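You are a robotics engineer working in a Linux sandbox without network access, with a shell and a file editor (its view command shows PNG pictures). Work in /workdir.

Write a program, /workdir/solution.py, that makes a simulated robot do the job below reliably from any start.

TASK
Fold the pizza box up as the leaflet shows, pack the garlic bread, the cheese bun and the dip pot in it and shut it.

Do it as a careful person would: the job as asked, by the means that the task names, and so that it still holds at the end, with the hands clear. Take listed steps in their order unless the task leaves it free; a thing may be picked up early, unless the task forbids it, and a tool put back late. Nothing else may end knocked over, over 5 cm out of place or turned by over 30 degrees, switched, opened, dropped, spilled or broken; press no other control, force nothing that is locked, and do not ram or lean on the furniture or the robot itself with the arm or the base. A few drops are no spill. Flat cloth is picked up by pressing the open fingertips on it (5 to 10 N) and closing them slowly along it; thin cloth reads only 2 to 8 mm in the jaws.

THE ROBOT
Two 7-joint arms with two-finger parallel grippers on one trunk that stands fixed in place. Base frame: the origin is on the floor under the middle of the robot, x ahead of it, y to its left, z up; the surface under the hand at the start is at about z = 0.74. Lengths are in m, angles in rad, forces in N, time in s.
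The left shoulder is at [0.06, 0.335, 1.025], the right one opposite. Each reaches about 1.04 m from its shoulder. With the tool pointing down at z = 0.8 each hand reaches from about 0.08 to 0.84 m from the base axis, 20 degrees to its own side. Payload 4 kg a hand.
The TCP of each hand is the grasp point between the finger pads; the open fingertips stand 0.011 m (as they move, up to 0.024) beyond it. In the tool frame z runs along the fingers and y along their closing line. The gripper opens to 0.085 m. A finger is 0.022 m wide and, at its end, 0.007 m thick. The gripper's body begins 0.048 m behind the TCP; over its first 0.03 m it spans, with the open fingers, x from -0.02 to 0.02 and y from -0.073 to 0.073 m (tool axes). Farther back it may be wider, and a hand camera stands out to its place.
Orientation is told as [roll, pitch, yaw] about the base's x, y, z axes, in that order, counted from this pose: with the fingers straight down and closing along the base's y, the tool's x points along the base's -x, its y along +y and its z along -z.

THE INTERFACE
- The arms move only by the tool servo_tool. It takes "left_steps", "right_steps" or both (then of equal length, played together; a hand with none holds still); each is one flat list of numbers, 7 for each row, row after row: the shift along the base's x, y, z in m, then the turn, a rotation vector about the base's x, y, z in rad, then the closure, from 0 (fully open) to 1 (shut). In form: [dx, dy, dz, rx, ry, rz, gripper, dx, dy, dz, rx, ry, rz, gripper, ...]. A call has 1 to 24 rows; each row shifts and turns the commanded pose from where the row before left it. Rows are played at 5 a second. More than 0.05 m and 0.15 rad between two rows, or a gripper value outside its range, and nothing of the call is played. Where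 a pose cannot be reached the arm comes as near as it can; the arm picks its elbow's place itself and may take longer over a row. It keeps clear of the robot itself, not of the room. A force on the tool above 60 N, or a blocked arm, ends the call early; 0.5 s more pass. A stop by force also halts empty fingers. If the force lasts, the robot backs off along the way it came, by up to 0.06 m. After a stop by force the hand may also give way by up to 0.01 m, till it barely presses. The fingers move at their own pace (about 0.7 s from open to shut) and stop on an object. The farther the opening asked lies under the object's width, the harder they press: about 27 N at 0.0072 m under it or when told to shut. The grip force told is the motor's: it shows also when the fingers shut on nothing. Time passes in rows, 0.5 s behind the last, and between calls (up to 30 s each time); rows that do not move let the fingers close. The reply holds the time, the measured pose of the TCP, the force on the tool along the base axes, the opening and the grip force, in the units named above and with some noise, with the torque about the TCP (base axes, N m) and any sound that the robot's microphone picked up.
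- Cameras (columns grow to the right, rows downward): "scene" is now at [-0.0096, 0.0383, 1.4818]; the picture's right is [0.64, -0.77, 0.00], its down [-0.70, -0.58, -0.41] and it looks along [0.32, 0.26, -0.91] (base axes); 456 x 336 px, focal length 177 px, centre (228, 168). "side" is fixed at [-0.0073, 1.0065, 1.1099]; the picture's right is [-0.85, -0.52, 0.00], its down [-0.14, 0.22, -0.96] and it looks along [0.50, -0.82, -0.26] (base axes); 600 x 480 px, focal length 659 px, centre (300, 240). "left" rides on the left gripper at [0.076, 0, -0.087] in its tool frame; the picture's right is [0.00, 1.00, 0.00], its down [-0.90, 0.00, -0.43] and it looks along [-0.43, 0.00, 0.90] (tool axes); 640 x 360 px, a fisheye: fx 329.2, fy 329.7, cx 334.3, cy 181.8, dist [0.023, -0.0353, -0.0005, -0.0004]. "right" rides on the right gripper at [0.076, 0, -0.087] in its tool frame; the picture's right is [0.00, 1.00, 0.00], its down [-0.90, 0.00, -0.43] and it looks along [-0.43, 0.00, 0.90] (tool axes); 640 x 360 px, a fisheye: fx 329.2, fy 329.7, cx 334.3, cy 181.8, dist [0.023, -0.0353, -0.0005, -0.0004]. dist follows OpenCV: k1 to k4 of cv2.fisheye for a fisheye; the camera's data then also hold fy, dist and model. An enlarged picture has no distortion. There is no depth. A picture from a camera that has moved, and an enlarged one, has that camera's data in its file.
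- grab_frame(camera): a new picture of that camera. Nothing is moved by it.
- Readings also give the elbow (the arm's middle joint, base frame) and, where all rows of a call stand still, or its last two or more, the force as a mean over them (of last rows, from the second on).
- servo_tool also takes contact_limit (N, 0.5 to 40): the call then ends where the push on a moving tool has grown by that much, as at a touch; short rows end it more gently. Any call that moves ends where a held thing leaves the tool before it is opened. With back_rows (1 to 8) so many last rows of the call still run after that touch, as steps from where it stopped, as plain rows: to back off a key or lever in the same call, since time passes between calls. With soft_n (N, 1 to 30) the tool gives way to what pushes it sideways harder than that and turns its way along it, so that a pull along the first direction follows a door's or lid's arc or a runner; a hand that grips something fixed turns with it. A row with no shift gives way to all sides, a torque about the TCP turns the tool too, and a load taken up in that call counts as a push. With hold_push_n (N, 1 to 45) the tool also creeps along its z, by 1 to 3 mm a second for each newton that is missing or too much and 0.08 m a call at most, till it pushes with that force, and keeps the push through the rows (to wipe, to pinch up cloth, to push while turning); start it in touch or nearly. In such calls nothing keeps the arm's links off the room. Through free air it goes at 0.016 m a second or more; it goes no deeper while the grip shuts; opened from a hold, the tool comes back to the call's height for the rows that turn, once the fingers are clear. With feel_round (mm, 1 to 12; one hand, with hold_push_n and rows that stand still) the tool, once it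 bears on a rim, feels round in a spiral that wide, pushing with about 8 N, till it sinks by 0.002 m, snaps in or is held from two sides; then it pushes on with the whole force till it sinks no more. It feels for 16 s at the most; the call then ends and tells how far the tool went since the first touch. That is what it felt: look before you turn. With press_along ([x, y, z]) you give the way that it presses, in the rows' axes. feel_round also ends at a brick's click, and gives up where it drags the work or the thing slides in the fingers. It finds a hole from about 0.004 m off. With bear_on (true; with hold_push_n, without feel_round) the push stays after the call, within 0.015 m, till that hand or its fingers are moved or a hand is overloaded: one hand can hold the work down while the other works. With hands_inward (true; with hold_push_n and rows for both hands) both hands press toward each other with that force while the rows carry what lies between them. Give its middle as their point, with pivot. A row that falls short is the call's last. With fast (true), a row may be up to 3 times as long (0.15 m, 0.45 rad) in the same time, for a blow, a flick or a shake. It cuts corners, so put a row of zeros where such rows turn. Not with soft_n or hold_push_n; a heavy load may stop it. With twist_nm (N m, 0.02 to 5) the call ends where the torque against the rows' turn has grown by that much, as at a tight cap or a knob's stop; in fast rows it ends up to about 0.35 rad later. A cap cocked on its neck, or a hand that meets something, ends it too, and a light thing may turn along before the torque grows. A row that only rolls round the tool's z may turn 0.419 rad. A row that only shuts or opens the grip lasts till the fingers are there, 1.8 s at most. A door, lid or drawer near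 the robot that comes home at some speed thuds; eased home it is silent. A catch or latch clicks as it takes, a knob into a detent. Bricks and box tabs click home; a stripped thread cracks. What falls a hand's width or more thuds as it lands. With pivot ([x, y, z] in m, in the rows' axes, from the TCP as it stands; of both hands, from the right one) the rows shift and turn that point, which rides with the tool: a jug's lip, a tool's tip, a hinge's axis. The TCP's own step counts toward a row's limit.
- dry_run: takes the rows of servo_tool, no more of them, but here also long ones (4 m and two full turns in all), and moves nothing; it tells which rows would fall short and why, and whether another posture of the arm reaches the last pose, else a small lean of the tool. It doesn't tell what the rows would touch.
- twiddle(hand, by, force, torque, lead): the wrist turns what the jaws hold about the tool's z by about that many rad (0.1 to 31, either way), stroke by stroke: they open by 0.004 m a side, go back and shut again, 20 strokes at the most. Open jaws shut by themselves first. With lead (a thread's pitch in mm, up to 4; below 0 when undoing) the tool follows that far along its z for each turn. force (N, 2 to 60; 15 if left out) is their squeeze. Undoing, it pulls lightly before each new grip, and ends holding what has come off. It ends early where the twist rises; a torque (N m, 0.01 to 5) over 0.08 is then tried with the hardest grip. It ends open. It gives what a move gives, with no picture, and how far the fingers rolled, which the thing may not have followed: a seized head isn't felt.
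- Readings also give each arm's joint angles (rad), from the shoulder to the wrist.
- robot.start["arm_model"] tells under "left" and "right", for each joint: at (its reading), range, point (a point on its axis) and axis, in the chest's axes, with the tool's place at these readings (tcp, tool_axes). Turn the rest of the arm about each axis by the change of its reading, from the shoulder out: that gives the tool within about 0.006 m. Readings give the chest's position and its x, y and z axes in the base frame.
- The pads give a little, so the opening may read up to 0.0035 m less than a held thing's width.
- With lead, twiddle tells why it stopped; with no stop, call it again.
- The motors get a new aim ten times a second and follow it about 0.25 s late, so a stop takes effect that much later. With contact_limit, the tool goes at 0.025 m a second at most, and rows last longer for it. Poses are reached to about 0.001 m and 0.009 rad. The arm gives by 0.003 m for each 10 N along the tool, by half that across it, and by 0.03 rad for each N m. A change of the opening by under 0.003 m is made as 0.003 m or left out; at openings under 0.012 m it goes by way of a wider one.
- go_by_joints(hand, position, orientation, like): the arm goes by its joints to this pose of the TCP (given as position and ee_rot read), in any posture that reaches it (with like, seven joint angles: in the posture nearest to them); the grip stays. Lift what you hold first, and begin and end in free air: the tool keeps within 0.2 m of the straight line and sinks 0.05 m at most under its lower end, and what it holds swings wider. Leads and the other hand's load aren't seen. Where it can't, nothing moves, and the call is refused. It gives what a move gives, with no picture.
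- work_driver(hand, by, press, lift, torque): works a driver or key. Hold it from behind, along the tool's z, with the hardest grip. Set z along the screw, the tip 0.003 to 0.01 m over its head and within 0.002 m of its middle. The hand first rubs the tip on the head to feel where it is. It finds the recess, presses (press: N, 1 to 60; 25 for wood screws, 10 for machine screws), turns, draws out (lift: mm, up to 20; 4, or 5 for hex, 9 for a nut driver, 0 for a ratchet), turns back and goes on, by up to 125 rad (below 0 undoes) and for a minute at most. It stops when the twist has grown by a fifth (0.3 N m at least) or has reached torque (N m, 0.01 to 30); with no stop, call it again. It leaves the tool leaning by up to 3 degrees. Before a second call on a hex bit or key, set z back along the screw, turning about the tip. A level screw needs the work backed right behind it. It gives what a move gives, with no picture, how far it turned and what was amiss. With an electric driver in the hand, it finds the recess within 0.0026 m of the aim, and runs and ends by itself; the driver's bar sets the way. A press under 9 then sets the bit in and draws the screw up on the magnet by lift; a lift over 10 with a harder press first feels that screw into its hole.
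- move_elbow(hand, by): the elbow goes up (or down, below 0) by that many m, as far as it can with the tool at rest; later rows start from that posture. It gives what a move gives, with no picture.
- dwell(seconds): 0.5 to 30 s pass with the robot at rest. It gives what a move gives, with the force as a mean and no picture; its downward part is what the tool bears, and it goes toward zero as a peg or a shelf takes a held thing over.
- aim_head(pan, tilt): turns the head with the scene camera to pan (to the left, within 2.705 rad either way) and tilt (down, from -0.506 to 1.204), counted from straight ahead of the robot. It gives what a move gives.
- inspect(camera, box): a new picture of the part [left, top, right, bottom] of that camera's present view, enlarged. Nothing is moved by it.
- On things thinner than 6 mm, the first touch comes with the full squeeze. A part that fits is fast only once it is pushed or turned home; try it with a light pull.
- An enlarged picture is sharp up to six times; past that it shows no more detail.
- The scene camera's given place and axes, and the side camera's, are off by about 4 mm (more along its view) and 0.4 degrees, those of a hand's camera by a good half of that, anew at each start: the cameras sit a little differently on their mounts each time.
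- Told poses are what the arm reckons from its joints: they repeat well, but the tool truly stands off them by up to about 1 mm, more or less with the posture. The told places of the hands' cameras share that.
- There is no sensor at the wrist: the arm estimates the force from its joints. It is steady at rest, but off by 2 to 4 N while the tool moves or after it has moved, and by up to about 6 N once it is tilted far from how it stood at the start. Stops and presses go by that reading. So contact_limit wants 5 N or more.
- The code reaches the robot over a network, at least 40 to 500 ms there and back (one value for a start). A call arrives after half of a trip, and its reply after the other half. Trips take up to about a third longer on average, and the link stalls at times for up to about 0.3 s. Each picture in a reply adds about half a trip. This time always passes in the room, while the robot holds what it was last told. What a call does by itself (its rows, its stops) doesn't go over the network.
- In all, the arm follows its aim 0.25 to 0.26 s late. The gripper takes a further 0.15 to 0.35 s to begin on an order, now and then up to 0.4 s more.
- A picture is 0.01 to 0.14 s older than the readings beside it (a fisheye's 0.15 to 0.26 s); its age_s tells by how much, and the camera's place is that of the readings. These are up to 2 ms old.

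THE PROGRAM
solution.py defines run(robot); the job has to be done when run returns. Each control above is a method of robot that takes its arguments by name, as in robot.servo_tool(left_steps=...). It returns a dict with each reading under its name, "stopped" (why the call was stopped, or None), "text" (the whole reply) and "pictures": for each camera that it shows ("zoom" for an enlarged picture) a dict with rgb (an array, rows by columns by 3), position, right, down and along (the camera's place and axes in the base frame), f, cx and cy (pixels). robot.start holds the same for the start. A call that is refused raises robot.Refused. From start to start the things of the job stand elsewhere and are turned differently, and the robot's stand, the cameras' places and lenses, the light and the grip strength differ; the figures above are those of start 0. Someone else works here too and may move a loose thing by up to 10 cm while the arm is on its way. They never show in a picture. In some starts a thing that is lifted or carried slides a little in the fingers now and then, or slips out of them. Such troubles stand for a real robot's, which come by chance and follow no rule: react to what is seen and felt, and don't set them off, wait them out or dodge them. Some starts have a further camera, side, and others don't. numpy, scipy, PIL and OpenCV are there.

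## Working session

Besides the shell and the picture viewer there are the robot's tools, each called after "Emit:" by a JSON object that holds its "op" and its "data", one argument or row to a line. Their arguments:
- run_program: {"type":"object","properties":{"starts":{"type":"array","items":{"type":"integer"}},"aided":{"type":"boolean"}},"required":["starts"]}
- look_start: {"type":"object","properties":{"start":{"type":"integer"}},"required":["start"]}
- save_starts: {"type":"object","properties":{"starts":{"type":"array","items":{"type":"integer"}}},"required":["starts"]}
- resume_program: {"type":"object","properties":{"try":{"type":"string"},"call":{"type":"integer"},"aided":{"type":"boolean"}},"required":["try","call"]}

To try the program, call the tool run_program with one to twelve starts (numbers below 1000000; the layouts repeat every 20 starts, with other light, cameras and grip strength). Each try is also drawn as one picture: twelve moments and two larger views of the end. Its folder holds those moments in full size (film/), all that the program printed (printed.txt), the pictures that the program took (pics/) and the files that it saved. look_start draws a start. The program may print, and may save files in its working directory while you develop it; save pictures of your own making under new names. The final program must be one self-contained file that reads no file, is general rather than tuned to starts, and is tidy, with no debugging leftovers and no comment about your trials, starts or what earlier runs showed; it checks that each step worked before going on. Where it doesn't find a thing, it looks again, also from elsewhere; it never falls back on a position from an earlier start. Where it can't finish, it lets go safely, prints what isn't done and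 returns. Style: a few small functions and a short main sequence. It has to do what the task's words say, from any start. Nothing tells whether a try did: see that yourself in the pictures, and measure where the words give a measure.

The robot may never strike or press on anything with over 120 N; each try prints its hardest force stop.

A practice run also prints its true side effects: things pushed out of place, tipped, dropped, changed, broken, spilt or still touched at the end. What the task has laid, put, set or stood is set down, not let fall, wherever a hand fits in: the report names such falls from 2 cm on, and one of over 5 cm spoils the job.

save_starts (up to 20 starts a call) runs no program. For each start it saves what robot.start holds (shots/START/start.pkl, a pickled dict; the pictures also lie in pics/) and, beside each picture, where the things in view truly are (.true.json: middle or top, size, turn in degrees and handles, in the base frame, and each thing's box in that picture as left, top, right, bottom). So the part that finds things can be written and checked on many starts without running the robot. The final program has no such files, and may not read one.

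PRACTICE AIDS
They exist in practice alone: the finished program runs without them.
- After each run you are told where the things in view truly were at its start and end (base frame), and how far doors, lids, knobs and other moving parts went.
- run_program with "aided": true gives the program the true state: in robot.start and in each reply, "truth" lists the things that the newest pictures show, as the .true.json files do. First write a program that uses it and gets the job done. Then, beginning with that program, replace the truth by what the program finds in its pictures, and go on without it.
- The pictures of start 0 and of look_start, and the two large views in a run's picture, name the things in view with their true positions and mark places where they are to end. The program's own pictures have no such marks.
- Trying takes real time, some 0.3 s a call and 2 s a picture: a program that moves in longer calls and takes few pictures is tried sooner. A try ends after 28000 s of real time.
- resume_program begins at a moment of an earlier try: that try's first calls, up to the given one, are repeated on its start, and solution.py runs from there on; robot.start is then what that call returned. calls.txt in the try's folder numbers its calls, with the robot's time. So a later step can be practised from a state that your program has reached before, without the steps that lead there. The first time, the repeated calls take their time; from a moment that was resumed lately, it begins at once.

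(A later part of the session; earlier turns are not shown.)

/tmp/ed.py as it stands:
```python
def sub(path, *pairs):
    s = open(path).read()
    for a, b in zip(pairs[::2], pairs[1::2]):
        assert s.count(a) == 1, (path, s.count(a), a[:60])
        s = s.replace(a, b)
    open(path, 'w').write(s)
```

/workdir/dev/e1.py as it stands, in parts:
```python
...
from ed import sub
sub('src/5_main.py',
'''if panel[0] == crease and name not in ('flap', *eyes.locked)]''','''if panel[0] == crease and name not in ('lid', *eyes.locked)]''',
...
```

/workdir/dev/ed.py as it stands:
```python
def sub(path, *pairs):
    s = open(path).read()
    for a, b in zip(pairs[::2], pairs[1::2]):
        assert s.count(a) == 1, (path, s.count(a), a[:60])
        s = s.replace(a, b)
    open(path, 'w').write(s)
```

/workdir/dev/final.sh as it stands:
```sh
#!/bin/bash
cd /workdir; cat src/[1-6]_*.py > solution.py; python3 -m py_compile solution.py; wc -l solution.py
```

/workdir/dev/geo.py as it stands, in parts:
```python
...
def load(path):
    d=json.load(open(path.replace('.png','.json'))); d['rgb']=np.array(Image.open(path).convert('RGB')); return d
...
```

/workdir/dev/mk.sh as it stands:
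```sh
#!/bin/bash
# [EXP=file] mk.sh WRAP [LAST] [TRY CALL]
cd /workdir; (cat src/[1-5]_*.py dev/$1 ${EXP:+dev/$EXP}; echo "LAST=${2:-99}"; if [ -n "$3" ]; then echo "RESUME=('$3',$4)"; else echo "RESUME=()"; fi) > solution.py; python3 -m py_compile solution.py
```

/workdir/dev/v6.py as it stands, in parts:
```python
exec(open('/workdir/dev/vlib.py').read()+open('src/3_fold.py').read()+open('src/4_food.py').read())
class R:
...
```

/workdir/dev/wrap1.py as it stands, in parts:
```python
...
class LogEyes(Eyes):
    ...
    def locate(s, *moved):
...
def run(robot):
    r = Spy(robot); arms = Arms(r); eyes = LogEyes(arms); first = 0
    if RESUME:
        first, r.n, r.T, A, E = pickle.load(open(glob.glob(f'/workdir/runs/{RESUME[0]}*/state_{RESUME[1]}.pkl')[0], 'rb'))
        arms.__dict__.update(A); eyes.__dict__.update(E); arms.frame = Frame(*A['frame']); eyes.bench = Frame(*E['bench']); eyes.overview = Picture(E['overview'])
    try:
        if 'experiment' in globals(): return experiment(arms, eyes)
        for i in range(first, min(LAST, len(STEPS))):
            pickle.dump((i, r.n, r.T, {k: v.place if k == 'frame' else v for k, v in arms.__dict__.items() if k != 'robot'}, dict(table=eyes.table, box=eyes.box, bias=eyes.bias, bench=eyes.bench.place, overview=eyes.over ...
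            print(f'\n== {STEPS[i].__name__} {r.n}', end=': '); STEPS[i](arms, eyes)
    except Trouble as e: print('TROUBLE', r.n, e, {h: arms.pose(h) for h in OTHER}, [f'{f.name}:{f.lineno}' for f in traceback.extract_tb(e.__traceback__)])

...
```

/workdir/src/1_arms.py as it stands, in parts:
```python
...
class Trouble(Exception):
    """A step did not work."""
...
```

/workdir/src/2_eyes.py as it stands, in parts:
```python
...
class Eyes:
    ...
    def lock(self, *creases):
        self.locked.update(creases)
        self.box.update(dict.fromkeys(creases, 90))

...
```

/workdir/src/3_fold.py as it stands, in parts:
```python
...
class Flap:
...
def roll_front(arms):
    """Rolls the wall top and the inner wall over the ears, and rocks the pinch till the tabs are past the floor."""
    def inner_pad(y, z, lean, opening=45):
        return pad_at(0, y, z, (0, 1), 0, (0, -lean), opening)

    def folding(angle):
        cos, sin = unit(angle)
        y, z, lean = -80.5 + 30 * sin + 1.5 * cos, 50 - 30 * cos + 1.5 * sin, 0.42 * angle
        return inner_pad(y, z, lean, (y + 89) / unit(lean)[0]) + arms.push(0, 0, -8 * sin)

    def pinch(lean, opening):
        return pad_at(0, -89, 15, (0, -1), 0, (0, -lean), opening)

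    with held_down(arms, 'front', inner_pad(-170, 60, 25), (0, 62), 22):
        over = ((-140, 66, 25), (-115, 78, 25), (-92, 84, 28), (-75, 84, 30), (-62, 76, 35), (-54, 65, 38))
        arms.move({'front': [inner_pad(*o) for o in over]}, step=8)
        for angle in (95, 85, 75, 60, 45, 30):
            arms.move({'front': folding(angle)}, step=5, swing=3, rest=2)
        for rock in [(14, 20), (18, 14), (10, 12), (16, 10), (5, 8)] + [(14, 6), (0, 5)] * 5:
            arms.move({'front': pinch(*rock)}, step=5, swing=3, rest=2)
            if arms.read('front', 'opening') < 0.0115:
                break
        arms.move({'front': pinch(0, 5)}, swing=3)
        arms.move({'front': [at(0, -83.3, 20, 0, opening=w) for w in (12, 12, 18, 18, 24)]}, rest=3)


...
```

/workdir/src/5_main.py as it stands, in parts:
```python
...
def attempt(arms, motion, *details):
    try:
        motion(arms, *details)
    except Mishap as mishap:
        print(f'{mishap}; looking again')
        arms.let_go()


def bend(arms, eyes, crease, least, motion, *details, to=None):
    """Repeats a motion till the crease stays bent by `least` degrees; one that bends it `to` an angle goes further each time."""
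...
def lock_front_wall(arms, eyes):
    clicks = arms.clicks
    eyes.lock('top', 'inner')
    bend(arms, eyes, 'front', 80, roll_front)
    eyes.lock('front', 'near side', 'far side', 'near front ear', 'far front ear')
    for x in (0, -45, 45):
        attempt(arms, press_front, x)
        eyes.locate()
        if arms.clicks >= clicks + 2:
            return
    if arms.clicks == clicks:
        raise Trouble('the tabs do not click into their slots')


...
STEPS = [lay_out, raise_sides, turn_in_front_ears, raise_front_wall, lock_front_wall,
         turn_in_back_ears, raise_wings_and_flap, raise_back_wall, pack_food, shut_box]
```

```bash
cd /workdir && python3 - <<'E'
import sys; sys.path.insert(0,'dev')
from ed import sub
sub('src/3_fold.py','[(14, 6), (0, 5)] * 5','[(14, 2), (0, 2)] * 10',"'opening') < 0.0115","'opening') < 0.0102","pinch(0, 5)}, swing=3)","pinch(0, 2)}, swing=3)")
sub('src/5_main.py','''    bend(arms, eyes, 'front', 80, roll_front)
    eyes.lock('front', 'near side', 'far side', 'near front ear', 'far front ear')
    for x in (0, -45, 45):
        attempt(arms, press_front, x)
        eyes.locate()
        if arms.clicks >= clicks + 2:
            return
    if arms.clicks == clicks:
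        raise Trouble('the tabs do not click into their slots')
''','''    for x in (0, 0, -45, 45):
        if arms.clicks == clicks:
            bend(arms, eyes, 'front', 80, roll_front)
        attempt(arms, press_front, x)
        eyes.locate()
        if arms.clicks >= clicks + 2:
            break
    if arms.clicks == clicks:
        raise Trouble('the tabs do not click into their slots')
    eyes.lock('front', 'near side', 'far side', 'near front ear', 'far front ear')
''')
sub('dev/wrap1.py',"dict(table=eyes.table,","dict(locked=eyes.locked, table=eyes.table,")
E
cat > dev/x1.py <<'E'

def experiment(arms, eyes):
    for step in STEPS[3:]:
        print(f'\n== {step.__name__}', end=': '); step(arms, eyes)
        if step == lock_front_wall:
            print('\nrepeat roll'); bend(arms, eyes, 'front', 80, roll_front)
E
EXP=x1.py dev/mk.sh wrap1.py 99 073_start24 204
```

```text
(no output)
```

Emit:
{"op": "resume_program", "data": {
  "try": "073_start24",
  "call": 204,
  "aided": true
}}

```text
start 24: the program ran to its end; ended at 1002 s after 283 calls; force stops 0; side effects: none; picture: runs/077_start24/film.png
truly, at the start (base frame, m): pizza box middle [0.573, 0.148, 0.741], turned 28.0 degrees; garlic bread middle [0.373, 0.185, 0.751], turned -73.0 degrees; pizza box inside top [0.572, 0.15, 0.743], turned 28.0 degrees; cheese bun middle [0.467, -0.105, 0.753], turned 22.0 degrees; dip pot middle [0.411, -0.246, 0.753], turned -47.0 degrees; pizza box back wall middle [0.521, 0.246, 0.741], turned to -0.0 degrees (shut 90.0, open 0.0); pizza box lid middle [0.472, 0.34, 0.741], turned to 0.0 degrees (shut 90.0, open 0.0); pizza box left back ear middle [0.428, 0.197, 0.741], turned to 0.0 degrees (shut 90.0, open 0.0);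 pizza box left lid wing middle [0.386, 0.298, 0.741], turned to 0.0 degrees (shut 90.0, open 0.0); pizza box right back ear middle [0.615, 0.295, 0.741], turned to 0.0 degrees (shut 90.0, open 0.0); pizza box right lid wing middle [0.555, 0.387, 0.741], turned to 0.0 degrees (shut 90.0, open 0.0); pizza box left side middle [0.479, 0.099, 0.741], turned to 0.0 degrees (shut 90.0, open 0.0); pizza box lid flap middle [0.425, 0.429, 0.741], turned to 0.0 degrees (shut 90.0, open 0.0); pizza box right side middle [0.666, 0.198, 0.741], turned to 0.0 degrees (shut 90.0, open 0.0); pizza box left front ear middle [0.532, 0.0, 0.741], turned to -0.0 degrees (shut 90.0, open 0.0); pizza box inner wall middle [0.65, 0.002, 0.741], turned to 0.0 degrees (shut 90.0, open 0.0)
truly, at the end (base frame, m): pizza box middle [0.496, -0.087, 0.741], turned 1.0 degrees; garlic bread middle [0.497, -0.038, 0.754], turned 1.0 degrees; pizza box inside top [0.496, -0.085, 0.743], turned 1.0 degrees; cheese bun middle [0.461, -0.111, 0.756], turned 22.0 degrees; dip pot middle [0.531, -0.111, 0.756], turned -47.0 degrees; pizza box wall top middle [0.498, -0.17, 0.79], turned to 89.1 degrees (shut 90.0, open 0.0); pizza box front wall middle [0.498, -0.173, 0.766], turned to 89.4 degrees (shut 90.0, open 0.0); pizza box inner wall middle [0.498, -0.166, 0.766], turned to 90.1 degrees (shut 90.0, open 0.0); pizza box lid flap middle [0.498, -0.162, 0.77], turned to 87.1 degrees (shut 90.0, open 0.0); pizza box left front ear middle [0.445, -0.171, 0.766], turned to 89.6 degrees (shut 90.0, open 0.0); pizza box right front ear middle [0.55, -0.169, 0.766], turned to 89.6 degrees (shut 90.0, open 0.0); pizza box lid middle [0.496, -0.079, 0.79], turned to 92.5 degrees (shut 90.0, open 0.0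); pizza box left lid wing middle [0.421, -0.084, 0.771], turned to 94.2 degrees (shut 90.0, open 0.0); pizza box right lid wing middle [0.572, -0.081, 0.771], turned to 94.7 degrees (shut 90.0, open 0.0); pizza box left side middle [0.414, -0.088, 0.766], turned to 89.2 degrees (shut 90.0, open 0.0); pizza box right side middle [0.578, -0.085, 0.766], turned to 89.2 degrees (shut 90.0, open 0.0)
truly, parts that move: pizza box back wall turns from 90 (shut) to 0 (open) degrees: -0 at the start, -0.1 to 90.6 on the way, 87.4 at the end; pizza box lid turns from 90 (shut) to 0 (open) degrees: 0 at the start, -0.9 to 92.5 on the way, 92.5 at the end; pizza box left back ear turns from 90 (shut) to 0 (open) degrees: 0 at the start, -15.1 to 157.9 on the way, 89.4 at the end; pizza box left lid wing turns from 90 (shut) to 0 (open) degrees: 0 at the start, 0 to 161.4 on the way, 94.2 at the end; pizza box right back ear turns from 90 (shut) to 0 (open) degrees: 0 at the start, -14.9 to 157.1 on the way, 89.4 at the end; pizza box right lid wing turns from 90 (shut) to 0 (open) degrees: 0 at the start, 0 to 162.3 on the way, 94.7 at the end; pizza box left side turns from 90 (shut) to 0 (open) degrees: 0 at the start, 0 to 90.5 on the way, 89.2 at the end; pizza box lid flap turns from 90 (shut) to 0 (open) degrees: 0 at the start, 0 to 120.8 on the way, 87.1 at the end

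== raise_front_wall: #221 front=50 top=14; 
== lock_front_wall: #264 front=91 top=90/77 inner=90/102; !266 heard: click, click; 
repeat roll
#296 front=92; 
== turn_in_back_ears: #308 fbe=92; #320 nbe=90; 
== raise_wings_and_flap: #335 nw=54; #347 nw=94; #362 fw=54; #374 fw=95; #389 flap=60; 
== raise_back_wall: #406 back=40; 
== pack_food: #418 f bread 0.02 g0.6; #439 f bun 0.03 g1.6; #459 f dip 0.02 g4.9; 
== shut_box: !477 stopped in row 19 (left hand): HTL; #487 err[-0.1  2.   0.1] back=108/87 lid=72/92 nw=117/94 fbe=105/89;
```

```bash
cd /workdir && dev/mk.sh wrap1.py
```

```text
(no output)
```

Emit:
{"op": "run_program", "data": {
  "starts": [47,51,52,54,55,57],
  "aided": true
}}

```text
start 47: the program ran to its end; ended at 930 s after 448 calls; force stops 0; side effects: none; picture: runs/078_start47/film.png
truly, at the start (base frame, m): pizza box middle [0.526, -0.073, 0.741], turned 178.0 degrees; garlic bread middle [0.349, 0.13, 0.751], turned -99.0 degrees; pizza box inside top [0.526, -0.075, 0.743], turned 178.0 degrees; cheese bun middle [0.342, -0.089, 0.753], turned -100.0 degrees; dip pot middle [0.341, -0.173, 0.753], turned 42.0 degrees; pizza box inner wall middle [0.531, 0.092, 0.741], turned to 0.0 degrees (shut 90.0, open 0.0); pizza box wall top middle [0.53, 0.065, 0.741], turned to -0.0 degrees (shut 90.0, open 0.0); pizza box front wall middle [0.529, 0.037, 0.741], turned to -0.0 degrees (shut 90.0, open 0.0); pizza box right front ear middle [0.424, 0.042, 0.741], turned to -0.0 degrees (shut 90.0, open 0.0); pizza box left front ear middle [0.635, 0.036, 0.741], turned to -0.0 degrees (shut 90.0, open 0.0); pizza box right lid wing middle [0.423, -0.29, 0.741], turned to 0.0 degrees (shut 90.0, open 0.0); pizza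 box lid middle [0.519, -0.289, 0.741], turned to 0.0 degrees (shut 90.0, open 0.0); pizza box right side middle [0.42, -0.07, 0.741], turned to 0.0 degrees (shut 90.0, open 0.0); pizza box left side middle [0.631, -0.077, 0.741], turned to 0.0 degrees (shut 90.0, open 0.0); pizza box back wall middle [0.522, -0.184, 0.741], turned to -0.0 degrees (shut 90.0, open 0.0); pizza box right back ear middle [0.417, -0.18, 0.741], turned to 0.0 degrees (shut 90.0, open 0.0)
truly, at the end (base frame, m): pizza box middle [0.45, 0.089, 0.741], turned -180.0 degrees; garlic bread middle [0.454, 0.041, 0.754], turned -180.0 degrees; pizza box inside top [0.45, 0.088, 0.743], turned -180.0 degrees; cheese bun middle [0.416, 0.113, 0.756], turned -161.0 degrees; dip pot middle [0.487, 0.114, 0.756], turned 41.0 degrees; pizza box wall top middle [0.45, 0.173, 0.79], turned to 90.2 degrees (shut 90.0, open 0.0); pizza box front wall middle [0.45, 0.176, 0.766], turned to 89.4 degrees (shut 90.0, open 0.0); pizza box inner wall middle [0.45, 0.169, 0.766], turned to 89.0 degrees (shut 90.0, open 0.0); pizza box lid flap middle [0.45, 0.165, 0.769], turned to 86.9 degrees (shut 90.0, open 0.0); pizza box left front ear middle [0.502, 0.173, 0.766], turned to 89.6 degrees (shut 90.0, open 0.0); pizza box right front ear middle [0.397, 0.172, 0.766], turned to 89.6 degrees (shut 90.0, open 0.0); pizza box lid middle [0.45, 0.082, 0.789], turned to 92.7 degrees (shut 90.0, open 0.0); pizza box left lid wing middle [0.525, 0.086, 0.771], turned to 96.3 degrees (shut 90.0, open 0.0); pizza box left side middle [0.532, 0.09, 0.766], turned to 89.9 degrees (shut 90.0, open 0.0); pizza box right lid wing middle [0.376, 0.085, 0.771], turned to 96.4 degrees (shut 90.0, open 0.0); pizza box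 right side middle [0.369, 0.089, 0.766], turned to 89.3 degrees (shut 90.0, open 0.0)
truly, parts that move: pizza box inner wall turns from 90 (shut) to 0 (open) degrees: 0 at the start, 0 to 108.8 on the way, 89 at the end; pizza box wall top turns from 90 (shut) to 0 (open) degrees: -0 at the start, -0 to 98.3 on the way, 90.2 at the end; pizza box front wall turns from 90 (shut) to 0 (open) degrees: -0 at the start, -0 to 90.6 on the way, 89.4 at the end; pizza box right front ear turns from 90 (shut) to 0 (open) degrees: -0 at the start, -48 to 154.3 on the way, 89.6 at the end; pizza box left front ear turns from 90 (shut) to 0 (open) degrees: -0 at the start, -63.8 to 153.9 on the way, 89.6 at the end; pizza box right lid wing turns from 90 (shut) to 0 (open) degrees: 0 at the start, 0 to 165.3 on the way, 96.4 at the end; pizza box lid turns from 90 (shut) to 0 (open) degrees: 0 at the start, -0.7 to 92.7 on the way, 92.7 at the end; pizza box right side turns from 90 (shut) to 0 (open) degrees: 0 at the start, 0 to 151.7 on the way, 89.3 at the end

== lay_out 0: bench [ 450.   80. -180.]; #9 d[ 75 156  -2] err[-0.9  2.4 -0.3]; #22 f bread 0.01 g1.0; !24 stopped in row 3 (left hand): HTL; !40 stopped in row 1 (left hand): HTL; #42 f bun 0.02 g1.2; #61 f dip 0.00 g8.5; #72 d[ 75 156  -2] err[-1.   2.2 -0.3]; #80 d[16 19 -1] err[-1.   2.  -0.1]; #87 d[4 4 0] err[-0.8  1.7 -0.4]; bias [-1.  -1.8 -0.3] depth -2.5 err[ 0.2 -0.1 -0. ]
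== raise_sides 98: #113 ns=56; #125 ns=86 nfe=-22 nbe=-20; #140 fs=58; #152 fs=89 ffe=-30 fbe=-30; 
== turn_in_front_ears 152: #164 ffe=89; #176 nfe=90; #188 d[ 5 -1 -2] ns=86; #200 d[-5 -2  2] fs=90; 
== raise_front_wall 200: #217 front=48 top=20/16; 
== lock_front_wall 217: !226 stopped in row 5 (left hand): HTL; !227 stopped in row 1 (left hand): HTL; #250 front=91 top=90/78 inner=90/101; !252 heard: click, click; 
== turn_in_back_ears 257: #269 fbe=94; #281 nbe=89; 
== raise_wings_and_flap 281: #296 nw=56; #308 nw=96; #323 fw=54; #335 fw=96; #350 flap=62; 
== raise_back_wall 350: #367 err[ 0.2  1.4 -0.2] back=40; 
== pack_food 367: #379 f bread 0.01 g1.2; #387 err[-0.1  1.4 -0.1]; !394 stopped in row 4 (left hand): HTL; #401 f bun 0.02 g1.6; #422 f dip 0.00 g7.9; 
== shut_box 430: #448 err[0.7 3.4 0.3] back=106/87 lid=73/93 nw=114/96 fbe=105/89;

start 51: the program ran to its end; ended at 923 s after 469 calls; force stops 0; side effects: none; picture: runs/078_start51/film.png
truly, at the start (base frame, m): pizza box middle [0.581, -0.095, 0.741], turned 168.0 degrees; garlic bread middle [0.418, 0.064, 0.751], turned -105.0 degrees; pizza box inside top [0.581, -0.096, 0.743], turned 168.0 degrees; cheese bun middle [0.404, -0.244, 0.753], turned 57.0 degrees; dip pot middle [0.395, -0.066, 0.753], turned 47.0 degrees; pizza box right front ear middle [0.501, 0.037, 0.741], turned to 0.0 degrees (shut 90.0, open 0.0); pizza box lid flap middle [0.515, -0.405, 0.741], turned to 0.0 degrees (shut 90.0, open 0.0); pizza box lid middle [0.536, -0.306, 0.741], turned to 0.0 degrees (shut 90.0, open 0.0); pizza box right lid wing middle [0.442, -0.289, 0.741], turned to -0.0 degrees (shut 90.0, open 0.0); pizza box right side middle [0.478, -0.073, 0.741], turned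 to 0.0 degrees (shut 90.0, open 0.0); pizza box left lid wing middle [0.629, -0.329, 0.741], turned to 0.0 degrees (shut 90.0, open 0.0); pizza box wall top middle [0.61, 0.041, 0.741], turned to -0.0 degrees (shut 90.0, open 0.0); pizza box inner wall middle [0.615, 0.067, 0.741], turned to -0.0 degrees (shut 90.0, open 0.0); pizza box front wall middle [0.604, 0.014, 0.741], turned to -0.0 degrees (shut 90.0, open 0.0); pizza box back wall middle [0.558, -0.203, 0.741], turned to -0.0 degrees (shut 90.0, open 0.0); pizza box right back ear middle [0.455, -0.181, 0.741], turned to 0.0 degrees (shut 90.0, open 0.0)
truly, at the end (base frame, m): pizza box middle [0.495, 0.088, 0.741], turned -179.0 degrees; garlic bread middle [0.5, 0.038, 0.754], turned -179.0 degrees; pizza box inside top [0.495, 0.086, 0.743], turned -179.0 degrees; cheese bun middle [0.461, 0.111, 0.756], turned 57.0 degrees; dip pot middle [0.531, 0.113, 0.756], turned 57.0 degrees; pizza box wall top middle [0.493, 0.171, 0.79], turned to 89.6 degrees (shut 90.0, open 0.0); pizza box front wall middle [0.493, 0.175, 0.766], turned to 89.4 degrees (shut 90.0, open 0.0); pizza box inner wall middle [0.493, 0.167, 0.766], turned to 89.6 degrees (shut 90.0, open 0.0); pizza box lid flap middle [0.494, 0.163, 0.77], turned to 87.0 degrees (shut 90.0, open 0.0); pizza box left front ear middle [0.546, 0.172, 0.766], turned to 89.6 degrees (shut 90.0, open 0.0); pizza box right front ear middle [0.441, 0.17, 0.766], turned to 89.6 degrees (shut 90.0, open 0.0); pizza box lid middle [0.496, 0.081, 0.79], turned to 92.6 degrees (shut 90.0, open 0.0); pizza box left lid wing middle [0.571, 0.086, 0.771], turned to 95.4 degrees (shut 90.0, open 0.0); pizza box left side middle [0.577, 0.09, 0.766], turned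 to 89.3 degrees (shut 90.0, open 0.0); pizza box right lid wing middle [0.42, 0.082, 0.771], turned to 95.5 degrees (shut 90.0, open 0.0); pizza box right side middle [0.414, 0.086, 0.766], turned to 89.2 degrees (shut 90.0, open 0.0)
truly, parts that move: pizza box right front ear turns from 90 (shut) to 0 (open) degrees: 0 at the start, -31.4 to 155.2 on the way, 89.6 at the end; pizza box lid flap turns from 90 (shut) to 0 (open) degrees: 0 at the start, 0 to 119 on the way, 87 at the end; pizza box lid turns from 90 (shut) to 0 (open) degrees: 0 at the start, -0.9 to 92.6 on the way, 92.6 at the end; pizza box right lid wing turns from 90 (shut) to 0 (open) degrees: -0 at the start, -0 to 164 on the way, 95.5 at the end; pizza box right side turns from 90 (shut) to 0 (open) degrees: 0 at the start, 0 to 147.6 on the way, 89.2 at the end; pizza box left lid wing turns from 90 (shut) to 0 (open) degrees: 0 at the start, 0 to 164 on the way, 95.4 at the end; pizza box wall top turns from 90 (shut) to 0 (open) degrees: -0 at the start, -0 to 97.6 on the way, 89.6 at the end; pizza box inner wall turns from 90 (shut) to 0 (open) degrees: -0 at the start, -0 to 108.6 on the way, 89.6 at the end

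== lay_out 0: bench [ 495.   80. -180.]; #9 d[ 91 177 -12] err[ 5.3  1.2 -0.3]; #22 f bread 0.01 g0.4; #40 f dip 0.00 g7.0; !41 stopped in row 16 (left hand): HTL; the food slipped from the fingers; looking again
#57 f dip 0.00 g6.2; #75 f bun 0.02 g1.1; #86 d[ 91 177 -12] err[ 5.7  1.  -0.5]; #94 d[27 20 -4] err[ 6.7  1.3 -0.6]; #101 d[10  5 -1] err[ 5.8  1.4 -0.3]; bias [ 7.5 -1.9 -0.6] depth 0.0 err[-1.7 -0.1  0.3]
== raise_sides 112: #127 err[-1.5 -0.1  0.2] ns=54; #139 err[-1.6  0.3  0.2] ns=84 nfe=-14 nbe=-13; #154 err[-1.6  0.2  0.3] fs=59; #166 fs=88 ffe=-23 fbe=-23; 
== turn_in_front_ears 166: #178 ffe=88; #190 nfe=90; #202 d[ 4 -1 -2] err[-1.5  0.3  0.2] ns=84; #214 d[-6 -2  3] err[-2.1  0.5  0.3] fs=88; 
== raise_front_wall 214: #231 front=48 top=19; 
== lock_front_wall 231: !239 stopped in row 5 (left hand): HTL; !241 stopped in row 5 (left hand): HTL; !258 heard: click, click; #266 d[ 0 -4  0] err[-2.   0.   0.3] front=90 top=90/81; #273 err[-1.8  0.1  0.3]; 
== turn_in_back_ears 273: #285 err[-1.8  0.1  0.3] fbe=94; #297 err[-1.7 -0.1  0.2] nbe=92; 
== raise_wings_and_flap 297: #312 nw=55; #324 nw=96; #339 err[-1.9 -0.1  0.7] fw=55; #351 err[-1.7  0.1  0.4] fw=95; #366 err[-1.7 -0.2  0.4] flap=60; 
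== raise_back_wall 366: #383 err[-1.7  1.4 -0.2] back=40; 
== pack_food 383:   under bread [-4.5 -0.1]
!389 stopped in row 4 (left hand): HTL; #399 f bread 0.02 g0.4; #407 err[-1.7  0.4 -0.4] fbe=104/92; !419 stopped in row 1 (left hand): HTL; #421 f bun 0.01 g1.1; #429 err[-1.4  0.9 -0.4] fbe=104/92; #442 f dip 0.00 g6.3; #450 fbe=110/92; 
== shut_box 451: #469 lid=90/93 flap=104/87 nw=112/96 fw=68/95 fbe=102/89;

start 52: the program ran to its end; ended at 1009 s after 452 calls; force stops 0; side effects: none; picture: runs/078_start52/film.png
truly, at the start (base frame, m): pizza box middle [0.462, 0.018, 0.741], turned -4.0 degrees; garlic bread middle [0.308, 0.176, 0.751], turned -97.0 degrees; pizza box inside top [0.462, 0.02, 0.743], turned -4.0 degrees; cheese bun middle [0.381, -0.257, 0.753], turned 124.0 degrees; dip pot middle [0.282, -0.022, 0.753], turned 155.0 degrees; pizza box lid middle [0.478, 0.234, 0.741], turned to 0.0 degrees (shut 90.0, open 0.0); pizza box right lid wing middle [0.574, 0.23, 0.741], turned to 0.0 degrees (shut 90.0, open 0.0); pizza box back wall middle [0.471, 0.129, 0.741], turned to -0.0 degrees (shut 90.0, open 0.0); pizza box right back ear middle [0.576, 0.12, 0.741], turned to 0.0 degrees (shut 90.0, open 0.0); pizza box left lid wing middle [0.383, 0.244, 0.741], turned to 0.0 degrees (shut 90.0, open 0.0); pizza box lid flap middle [0.486, 0.334, 0.741], turned to 0.0 degrees (shut 90.0, open 0.0); pizza box left back ear middle [0.365, 0.136, 0.741], turned to 0.0 degrees (shut 90.0, open 0.0); pizza box right side middle [0.568, 0.01, 0.741], turned to 0.0 degrees (shut 90.0, open 0.0); pizza box left side middle [0.357, 0.026, 0.741], turned to 0.0 degrees (shut 90.0, open 0.0); pizza box inner wall middle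 [0.45, -0.147, 0.741], turned to 0.0 degrees (shut 90.0, open 0.0); pizza box wall top middle [0.452, -0.12, 0.741], turned to -0.0 degrees (shut 90.0, open 0.0)
truly, at the end (base frame, m): pizza box middle [0.449, -0.089, 0.741], turned -3.0 degrees; garlic bread middle [0.452, -0.041, 0.754], turned -3.0 degrees; pizza box inside top [0.449, -0.088, 0.743], turned -3.0 degrees; cheese bun middle [0.41, -0.113, 0.756], turned 122.0 degrees; dip pot middle [0.482, -0.116, 0.756], turned 155.0 degrees; pizza box wall top middle [0.445, -0.173, 0.79], turned to 89.6 degrees (shut 90.0, open 0.0); pizza box front wall middle [0.445, -0.176, 0.766], turned to 89.4 degrees (shut 90.0, open 0.0); pizza box inner wall middle [0.445, -0.169, 0.766], turned to 89.5 degrees (shut 90.0, open 0.0); pizza box lid flap middle [0.446, -0.164, 0.77], turned to 87.1 degrees (shut 90.0, open 0.0); pizza box left front ear middle [0.393, -0.17, 0.766], turned to 89.6 degrees (shut 90.0, open 0.0); pizza box right front ear middle [0.497, -0.175, 0.765], turned to 89.6 degrees (shut 90.0, open 0.0); pizza box lid middle [0.449, -0.082, 0.79], turned to 92.5 degrees (shut 90.0, open 0.0); pizza box left lid wing middle [0.374, -0.082, 0.771], turned to 95.4 degrees (shut 90.0, open 0.0); pizza box right lid wing middle [0.524, -0.089, 0.771], turned to 96.5 degrees (shut 90.0, open 0.0); pizza box left side middle [0.367, -0.086, 0.766], turned to 89.2 degrees (shut 90.0, open 0.0); pizza box right side middle [0.53, -0.093, 0.766], turned to 90.6 degrees (shut 90.0, open 0.0)
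truly, parts that move: pizza box lid turns from 90 (shut) to 0 (open) degrees: 0 at the start, -0.9 to 92.5 on the way, 92.5 at the end; pizza box right lid wing turns from 90 (shut) to 0 (open) degrees: 0 at the start, 0 to 165.3 on the way, 96.5 at the end; pizza box back wall turns from 90 (shut) to 0 (open) degrees: -0 at the start, -0.1 to 90.7 on the way, 87.4 at the end; pizza box right back ear turns from 90 (shut) to 0 (open) degrees: 0 at the start, -67.3 to 159.4 on the way, 89.4 at the end; pizza box left lid wing turns from 90 (shut) to 0 (open) degrees: 0 at the start, 0 to 163.4 on the way, 95.4 at the end; pizza box lid flap turns from 90 (shut) to 0 (open) degrees: 0 at the start, 0 to 119.8 on the way, 87.1 at the end; pizza box left back ear turns from 90 (shut) to 0 (open) degrees: 0 at the start, -46.3 to 160 on the way, 89.4 at the end; pizza box right side turns from 90 (shut) to 0 (open) degrees: 0 at the start, 0 to 157.5 on the way, 90.6 at the end

== lay_out 0: bench [450. -80.   0.]; #9 d[ 11 106  -4] err[-1.7  8.1 -0.1]; #22 f bun 0.02 g0.9; #40 f dip 0.00 g7.0; #59 f bread 0.01 g0.7; !62 stopped in row 3 (right hand): HTL; #71 d[ 11 106  -4] err[-1.7  8.1 -0.1]; #78 d[ 5 11 -1] err[-1.7  8.1 -0.2]; bias [-0.7  8.2  0. ] depth -2.5 err[-0.8 -0.1 -0.2]
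== raise_sides 89: #104 ns=56; #116 ns=86 nfe=-20 nbe=-20; #131 fs=-2; #146 fs=60; #158 fs=91 ffe=-33 fbe=-34; 
== turn_in_front_ears 158: #170 ffe=89; #182 nfe=90; #194 ns=87; #206 d[-5 -2 -3] fs=91; 
== raise_front_wall 206: #223 front=49 top=17; 
== lock_front_wall 223: !232 stopped in row 5 (right hand): HTL; !235 stopped in row 3 (right hand): HTL; #254 front=90 top=90/77 inner=90/102; !256 heard: click, click; 
== turn_in_back_ears 261: #273 err[-1.7 -0.3 -0.3] fbe=94; #285 err[-2.   0.1 -0.4] nbe=94; 
== raise_wings_and_flap 285: #300 err[-1.7 -0.3 -0.4] nw=56; #312 err[-1.7 -0.6 -0.6] nw=95; #327 err[-2.1 -0.3 -0.6] fw=51/55; #339 err[-1.5 -0.  -0.4] fw=96; #354 err[-1.7 -0.  -0.5] flap=62; 
== raise_back_wall 354: #371 back=40; 
== pack_food 371: #383 f bread 0.03 g0.7; #404 f bun 0.01 g1.3; #425 f dip 0.00 g7.1; 
== shut_box 433: !441 stopped in row 4 (left hand): HTL; #452 err[-1.3  3.3  0.3] back=106/87 lid=72/92 nw=114/95 fw=70/96 fbe=104/89;

start 54: the program ran to its end; ended at 1011 s after 449 calls; force stops 0; side effects: none; picture: runs/078_start54/film.png
truly, at the start (base frame, m): pizza box middle [0.512, -0.015, 0.741], turned 160.0 degrees; garlic bread middle [0.337, 0.134, 0.751], turned -73.0 degrees; pizza box inside top [0.511, -0.017, 0.743], turned 160.0 degrees; cheese bun middle [0.286, -0.088, 0.753], turned -69.0 degrees; dip pot middle [0.28, -0.311, 0.753], turned 108.0 degrees; pizza box front wall middle [0.55, 0.089, 0.741], turned to -0.0 degrees (shut 90.0, open 0.0); pizza box wall top middle [0.559, 0.115, 0.741], turned to -0.0 degrees (shut 90.0, open 0.0); pizza box inner wall middle [0.569, 0.14, 0.741], turned to 0.0 degrees (shut 90.0, open 0.0); pizza box right front ear middle [0.452, 0.127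, 0.741], turned to -0.0 degrees (shut 90.0, open 0.0); pizza box left front ear middle [0.65, 0.054, 0.741], turned to -0.0 degrees (shut 90.0, open 0.0); pizza box right side middle [0.413, 0.021, 0.741], turned to 0.0 degrees (shut 90.0, open 0.0); pizza box left side middle [0.611, -0.051, 0.741], turned to 0.0 degrees (shut 90.0, open 0.0); pizza box lid flap middle [0.403, -0.313, 0.741], turned to 0.0 degrees (shut 90.0, open 0.0); pizza box lid middle [0.438, -0.218, 0.741], turned to 0.0 degrees (shut 90.0, open 0.0); pizza box left lid wing middle [0.526, -0.254, 0.741], turned to 0.0 degrees (shut 90.0, open 0.0); pizza box back wall middle [0.474, -0.119, 0.741], turned to -0.0 degrees (shut 90.0, open 0.0)
truly, at the end (base frame, m): pizza box middle [0.446, 0.09, 0.741], turned -180.0 degrees; garlic bread middle [0.45, 0.041, 0.754], turned -180.0 degrees; pizza box inside top [0.446, 0.088, 0.743], turned -180.0 degrees; cheese bun middle [0.41, 0.115, 0.756], turned -69.0 degrees; dip pot middle [0.481, 0.115, 0.756], turned 107.0 degrees; pizza box wall top middle [0.446, 0.173, 0.79], turned to 89.7 degrees (shut 90.0, open 0.0); pizza box front wall middle [0.446, 0.176, 0.766], turned to 89.4 degrees (shut 90.0, open 0.0); pizza box inner wall middle [0.446, 0.169, 0.766], turned to 89.5 degrees (shut 90.0, open 0.0); pizza box lid flap middle [0.446, 0.165, 0.769], turned to 87.1 degrees (shut 90.0, open 0.0); pizza box right front ear middle [0.393, 0.173, 0.766], turned to 89.6 degrees (shut 90.0, open 0.0); pizza box left front ear middle [0.498, 0.173, 0.766], turned to 89.6 degrees (shut 90.0, open 0.0); pizza box lid middle [0.446, 0.083, 0.789], turned to 92.6 degrees (shut 90.0, open 0.0); pizza box right lid wing middle [0.371, 0.085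, 0.771], turned to 97.0 degrees (shut 90.0, open 0.0); pizza box right side middle [0.364, 0.089, 0.766], turned to 89.2 degrees (shut 90.0, open 0.0); pizza box left lid wing middle [0.521, 0.086, 0.771], turned to 97.7 degrees (shut 90.0, open 0.0); pizza box left side middle [0.528, 0.09, 0.766], turned to 89.8 degrees (shut 90.0, open 0.0)
truly, parts that move: pizza box front wall turns from 90 (shut) to 0 (open) degrees: -0 at the start, -0 to 90.6 on the way, 89.4 at the end; pizza box wall top turns from 90 (shut) to 0 (open) degrees: -0 at the start, -0 to 98.3 on the way, 89.7 at the end; pizza box inner wall turns from 90 (shut) to 0 (open) degrees: 0 at the start, 0 to 108.8 on the way, 89.5 at the end; pizza box right front ear turns from 90 (shut) to 0 (open) degrees: -0 at the start, -42 to 155.9 on the way, 89.6 at the end; pizza box left front ear turns from 90 (shut) to 0 (open) degrees: -0 at the start, -63.2 to 154.8 on the way, 89.6 at the end; pizza box right side turns from 90 (shut) to 0 (open) degrees: 0 at the start, 0 to 150.2 on the way, 89.2 at the end; pizza box left side turns from 90 (shut) to 0 (open) degrees: 0 at the start, 0 to 156.3 on the way, 89.8 at the end; pizza box lid flap turns from 90 (shut) to 0 (open) degrees: 0 at the start, 0 to 121.8 on the way, 87.1 at the end

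== lay_out 0: bench [ 450.   80. -180.]; #9 d[ 70  99 -20] err[ 8.8  1.3 -0.3]; #22 f bread 0.09 g1.0; #40 f bun 0.01 g1.4; #60 f dip 0.03 g5.9; #71 d[ 70  99 -20] err[ 8.7  1.3 -0.2]; #78 d[24 14 -5] err[ 7.8  3.4 -0.2]; #85 d[ 9  4 -2] err[ 7.8  3.9 -0.2]; bias [ 8.  -3.6 -0.4] depth -4.0 err[-0.3 -0.   0.2]
== raise_sides 96: #111 ns=55; #123 ns=86 nfe=-18 nbe=-19; #138 fs=64/60; #150 fs=90 ffe=-30 fbe=-30; 
== turn_in_front_ears 150: #162 ffe=90; #174 nfe=91; #186 ns=86; #198 d[-5 -2  3] fs=92; 
== raise_front_wall 198: #215 front=40/49 top=32/17; 
== lock_front_wall 215: !223 stopped in row 5 (left hand): HTL; !226 stopped in row 5 (left hand): HTL; !228 stopped in row 3 (left hand): HTL; !229 stopped in row 1 (left hand): HTL; !244 heard: click, click; #252 d[ 0 -5  0] front=91; 
== turn_in_back_ears 259: #271 fbe=94; #283 nbe=92; 
== raise_wings_and_flap 283: #298 nw=56; #310 nw=96; #325 fw=58; #337 fw=98; #352 flap=62; 
== raise_back_wall 352: #369 back=40; 
== pack_food 369: #381 f bread 0.01 g1.2; #389 err[-1.5  0.6 -0.1]; #402 f bun 0.01 g1.6; #410 err[-1.5  0.6  0.1]; #423 f dip 0.01 g6.4; #430 err[-1.5  0.4  0.2]; 
== shut_box 431: #449 lid=88/93 flap=79/87 nw=112/97 nbe=108/92 fw=90/98 fbe=103/92;

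start 55: the program ran to its end; ended at 879 s after 449 calls; force stops 0; side effects: none; picture: runs/078_start55/film.png
truly, at the start (base frame, m): pizza box middle [0.549, 0.014, 0.741], turned 163.0 degrees; garlic bread middle [0.351, 0.239, 0.751], turned -91.0 degrees; pizza box inside top [0.549, 0.013, 0.743], turned 163.0 degrees; cheese bun middle [0.346, 0.071, 0.753], turned -39.0 degrees; dip pot middle [0.339, -0.163, 0.753], turned 104.0 degrees; pizza box right front ear middle [0.481, 0.153, 0.741], turned to -0.0 degrees (shut 90.0, open 0.0); pizza box inner wall middle [0.597, 0.173, 0.741], turned to 0.0 degrees (shut 90.0, open 0.0); pizza box wall top middle [0.589, 0.147, 0.741], turned to -0.0 degrees (shut 90.0, open 0.0); pizza box front wall middle [0.581, 0.121, 0.741], turned to -0.0 degrees (shut 90.0, open 0.0); pizza box right back ear middle [0.417, -0.061, 0.741], turned to 0.0 degrees (shut 90.0, open 0.0); pizza box back wall middle [0.517, -0.092, 0.741], turned to -0.0 degrees (shut 90.0, open 0.0); pizza box right lid wing middle [0.394, -0.168, 0.741], turned to 0.0 degrees (shut 90.0, open 0.0); pizza box lid middle [0.487, -0.193, 0.741], turned to 0.0 degrees (shut 90.0, open 0.0); pizza box right side middle [0.448, 0.045, 0.741], turned to 0.0 degrees (shut 90.0, open 0.0); pizza box left back ear middle [0.618, -0.121, 0.741], turned to 0.0 degrees (shut 90.0, open 0.0); pizza box left lid wing middle [0.578, -0.223, 0.741], turned to 0.0 degrees (shut 90.0, open 0.0)
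truly, at the end (base frame, m): pizza box middle [0.45, 0.094, 0.741], turned -180.0 degrees; garlic bread middle [0.452, 0.046, 0.754], turned -180.0 degrees; pizza box inside top [0.45, 0.092, 0.743], turned -180.0 degrees; cheese bun middle [0.414, 0.12, 0.756], turned -37.0 degrees; dip pot middle [0.486, 0.12, 0.756], turned 102.0 degrees; pizza box wall top middle [0.45, 0.178, 0.789], turned to 91.1 degrees (shut 90.0, open 0.0); pizza box front wall middle [0.45, 0.181, 0.766], turned to 89.4 degrees (shut 90.0, open 0.0); pizza box inner wall middle [0.45, 0.174, 0.766], turned to 88.0 degrees (shut 90.0, open 0.0); pizza box lid flap middle [0.45, 0.169, 0.77], turned to 86.9 degrees (shut 90.0, open 0.0); pizza box left front ear middle [0.502, 0.178, 0.766], turned to 89.6 degrees (shut 90.0, open 0.0); pizza box right front ear middle [0.397, 0.178, 0.766], turned to 89.6 degrees (shut 90.0, open 0.0); pizza box lid middle [0.45, 0.087, 0.789], turned to 92.7 degrees (shut 90.0, open 0.0); pizza box left lid wing middle [0.525, 0.09, 0.771], turned to 96.2 degrees (shut 90.0, open 0.0); pizza box right lid wing middle [0.374, 0.09, 0.771], turned to 95.0 degrees (shut 90.0, open 0.0); pizza box left side middle [0.531, 0.094, 0.766], turned to 89.9 degrees (shut 90.0, open 0.0); pizza box right side middle [0.368, 0.094, 0.766], turned to 89.5 degrees (shut 90.0, open 0.0)
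truly, parts that move: pizza box right front ear turns from 90 (shut) to 0 (open) degrees: -0 at the start, -46.5 to 155.3 on the way, 89.6 at the end; pizza box inner wall turns from 90 (shut) to 0 (open) degrees: 0 at the start, 0 to 109.4 on the way, 88 at the end; pizza box wall top turns from 90 (shut) to 0 (open) degrees: -0 at the start, -0 to 97.9 on the way, 91.1 at the end; pizza box front wall turns from 90 (shut) to 0 (open) degrees: -0 at the start, -0 to 90.6 on the way, 89.4 at the end; pizza box right back ear turns from 90 (shut) to 0 (open) degrees: 0 at the start, -46.4 to 158.8 on the way, 89.4 at the end; pizza box back wall turns from 90 (shut) to 0 (open) degrees: -0 at the start, -0.1 to 90.6 on the way, 87.4 at the end; pizza box right lid wing turns from 90 (shut) to 0 (open) degrees: 0 at the start, 0 to 162.8 on the way, 95 at the end; pizza box lid turns from 90 (shut) to 0 (open) degrees: 0 at the start, -0.8 to 92.7 on the way, 92.7 at the end

== lay_out 0: bench [ 450.   80. -180.]; #9 d[100  71 -16] err[2.5 4.9 0.4]; #22 f bread 0.06 g1.1; #40 f bun 0.02 g1.7; #59 f dip 0.00 g5.1; #70 d[100  71 -16] err[2.3 5.  0.4]; #77 d[29  8 -6] err[-0.5  4.6  0.3]; #84 d[12  3 -2] err[-0.8  4.4  0.4]; #91 d[ 6  2 -1] err[-1.   4.5  0.5]; bias [-0.4 -4.1  0.2] depth -14.0 err[-0.4  0.7  0.3]
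== raise_sides 102: #117 ns=56; #129 ns=86 nfe=-20 nbe=-20; #144 fs=58; #156 fs=90 ffe=-31 fbe=-32; 
== turn_in_front_ears 156: #168 ffe=88; #180 nfe=90; #192 ns=86; #204 d[-5 -3  3] fs=91; 
== raise_front_wall 204: #221 front=48 top=19/16; 
== lock_front_wall 221: #250 front=90 top=90/78 inner=90/101; !252 heard: click, click; 
== turn_in_back_ears 257: #269 err[-1.5  0.1  0.3] fbe=94; #281 nbe=94; 
== raise_wings_and_flap 281: #296 nw=54; #308 nw=94; #323 fw=49/55; #335 err[-1.6  0.2  0.5] fw=96; #350 flap=58; 
== raise_back_wall 350: #367 back=40; 
== pack_food 367: !378 stopped in row 1 (left hand): HTL; #380 f bread 0.04 g0.9; !400 stopped in row 1 (left hand): HTL; #402 f bun 0.01 g1.8; #423 f dip 0.00 g4.9; 
== shut_box 431: #449 lid=90/93 flap=104/87 nw=113/95 fw=72/96 fbe=102/89;

start 57: the program ran to its end; ended at 1008 s after 450 calls; force stops 0; side effects: none; picture: runs/078_start57/film.png
truly, at the start (base frame, m): pizza box middle [0.588, 0.139, 0.741], turned 164.0 degrees; garlic bread middle [0.425, 0.228, 0.751], turned -102.0 degrees; pizza box inside top [0.587, 0.138, 0.743], turned 164.0 degrees; cheese bun middle [0.377, 0.106, 0.753], turned -54.0 degrees; dip pot middle [0.334, -0.056, 0.753], turned -36.0 degrees; pizza box lid flap middle [0.499, -0.165, 0.741], turned to 0.0 degrees (shut 90.0, open 0.0); pizza box lid middle [0.527, -0.068, 0.741], turned to 0.0 degrees (shut 90.0, open 0.0); pizza box left lid wing middle [0.618, -0.098, 0.741], turned to 0.0 degrees (shut 90.0, open 0.0); pizza box right lid wing middle [0.435, -0.045, 0.741], turned to 0.0 degrees (shut 90.0, open 0.0); pizza box back wall middle [0.557, 0.033, 0.741], turned to -0.0 degrees (shut 90.0, open 0.0); pizza box left back ear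 middle [0.658, 0.004, 0.741], turned to 0.0 degrees (shut 90.0, open 0.0); pizza box right back ear middle [0.456, 0.063, 0.741], turned to 0.0 degrees (shut 90.0, open 0.0); pizza box right front ear middle [0.518, 0.277, 0.741], turned to -0.0 degrees (shut 90.0, open 0.0); pizza box inner wall middle [0.634, 0.298, 0.741], turned to 0.0 degrees (shut 90.0, open 0.0); pizza box wall top middle [0.627, 0.272, 0.741], turned to -0.0 degrees (shut 90.0, open 0.0); pizza box front wall middle [0.619, 0.246, 0.741], turned to -0.0 degrees (shut 90.0, open 0.0)
truly, at the end (base frame, m): pizza box middle [0.493, 0.092, 0.741], turned -180.0 degrees; garlic bread middle [0.498, 0.044, 0.754], turned 180.0 degrees; pizza box inside top [0.493, 0.09, 0.743], turned -180.0 degrees; cheese bun middle [0.461, 0.117, 0.756], turned -55.0 degrees; dip pot middle [0.531, 0.117, 0.756], turned -34.0 degrees; pizza box wall top middle [0.493, 0.175, 0.79], turned to 89.7 degrees (shut 90.0, open 0.0); pizza box front wall middle [0.493, 0.179, 0.766], turned to 89.4 degrees (shut 90.0, open 0.0); pizza box inner wall middle [0.493, 0.171, 0.766], turned to 89.5 degrees (shut 90.0, open 0.0); pizza box lid flap middle [0.493, 0.167, 0.769], turned to 86.9 degrees (shut 90.0, open 0.0); pizza box right front ear middle [0.44, 0.175, 0.766], turned to 89.6 degrees (shut 90.0, open 0.0); pizza box left front ear middle [0.545, 0.175, 0.766], turned to 89.6 degrees (shut 90.0, open 0.0); pizza box lid middle [0.493, 0.085, 0.789], turned to 92.7 degrees (shut 90.0, open 0.0); pizza box right lid wing middle [0.418, 0.088, 0.771], turned to 95.7 degrees (shut 90.0, open 0.0); pizza box right side middle [0.411, 0.092, 0.766], turned to 89.2 degrees (shut 90.0, open 0.0); pizza box left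 lid wing middle [0.568, 0.088, 0.771], turned to 96.4 degrees (shut 90.0, open 0.0); pizza box left side middle [0.574, 0.092, 0.766], turned to 89.8 degrees (shut 90.0, open 0.0)
truly, parts that move: pizza box lid flap turns from 90 (shut) to 0 (open) degrees: 0 at the start, 0 to 119 on the way, 86.9 at the end; pizza box lid turns from 90 (shut) to 0 (open) degrees: 0 at the start, -0.8 to 92.7 on the way, 92.7 at the end; pizza box left lid wing turns from 90 (shut) to 0 (open) degrees: 0 at the start, 0 to 164.6 on the way, 96.4 at the end; pizza box right lid wing turns from 90 (shut) to 0 (open) degrees: 0 at the start, 0 to 163.4 on the way, 95.7 at the end; pizza box back wall turns from 90 (shut) to 0 (open) degrees: -0 at the start, -0.1 to 90.6 on the way, 87.4 at the end; pizza box left back ear turns from 90 (shut) to 0 (open) degrees: 0 at the start, -58.3 to 157.6 on the way, 89.4 at the end; pizza box right back ear turns from 90 (shut) to 0 (open) degrees: 0 at the start, -36.3 to 158 on the way, 89.4 at the end; pizza box right front ear turns from 90 (shut) to 0 (open) degrees: -0 at the start, -36.4 to 155.3 on the way, 89.6 at the end

== lay_out 0: bench [ 490.   80. -180.]; #9 d[ 98 -62 -16] err[-0.4 -2.3  0.2];   under bread [-3. -5.]
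!16 stopped in row 4 (left hand): HTL; #23 f bread 0.02 g1.0;   under bun [-5.  1.]
#41 f bun 0.03 g1.5; #60 f dip 0.00 g7.1; #71 d[ 98 -62 -16] err[-0.3 -2.5  0.3]; #78 d[32 -8 -6] err[ 0.6 -2.4  0.2]; #85 d[13 -2 -2] err[ 1.3 -2.2  0.2]; #92 d[ 6 -2 -1] err[ 0.6 -2.1  0.2]; bias [ 1.2  1.9 -0. ] depth -2.0 err[-0.5  0.1  0.3]
== raise_sides 103: #118 ns=56; #130 ns=85 nfe=-16 nbe=-15; #145 fs=62/58; #157 fs=89 ffe=-26 fbe=-26; 
== turn_in_front_ears 157: #169 ffe=90; #181 nfe=89; #193 ns=86; #205 d[-5 -2  3] fs=89; 
== raise_front_wall 205: #222 front=52 top=15; 
== lock_front_wall 222: !233 stopped in row 3 (left hand): HTL; #252 front=90 top=90/77 inner=90/102; !254 heard: click, click; 
== turn_in_back_ears 259: #271 fbe=93; #283 nbe=90; 
== raise_wings_and_flap 283: #298 nw=56; #310 nw=96; #325 fw=54; #337 fw=96; #352 flap=60; 
== raise_back_wall 352: #369 back=40; 
== pack_food 369:   under bread [-6.2  0.1]
#381 f bread 0.02 g0.4; #402 f bun 0.02 g0.8; #423 f dip 0.00 g6.0; 
== shut_box 432: #450 lid=90/93 flap=75/87 nw=116/96 nbe=101/89 fbe=102/89;
```

```bash
cd /workdir; python3 - <<'E'
import pickle,glob,numpy as np
for d in sorted(glob.glob('runs/07[1238]_*')):
    F=sorted(glob.glob(d+'/look_*.pkl')); prev=None; out=[]
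    for f in F:
        T=pickle.load(open(f,'rb'))['T']; cur={n:np.array(T[n]['centre']) for n in ('garlic bread','cheese bun','dip pot','pizza box') if n in T}; tag=f.split('look_')[1][:-4]
        if prev and ('left' in tag or 'right' in tag):
            out+=[f'{tag}:{n[:5]} {1000*np.linalg.norm(cur[n]-prev[n]):.0f}' for n in cur if n in prev and np.linalg.norm((cur[n]-prev[n])[:2])>0.015]
        prev=cur
    print(d[5:],*out)
E
```

```text
071_start0 049_right:chees 69
071_start13
071_start16
071_start5 405_left:chees 65
072_start23
072_start24
072_start29
072_start30
072_start38
072_start39
073_start1
073_start16
073_start2
073_start24
073_start30 013_right:dip p 68
073_start6
078_start47
078_start51
078_start52
078_start54
078_start55
078_start57
```

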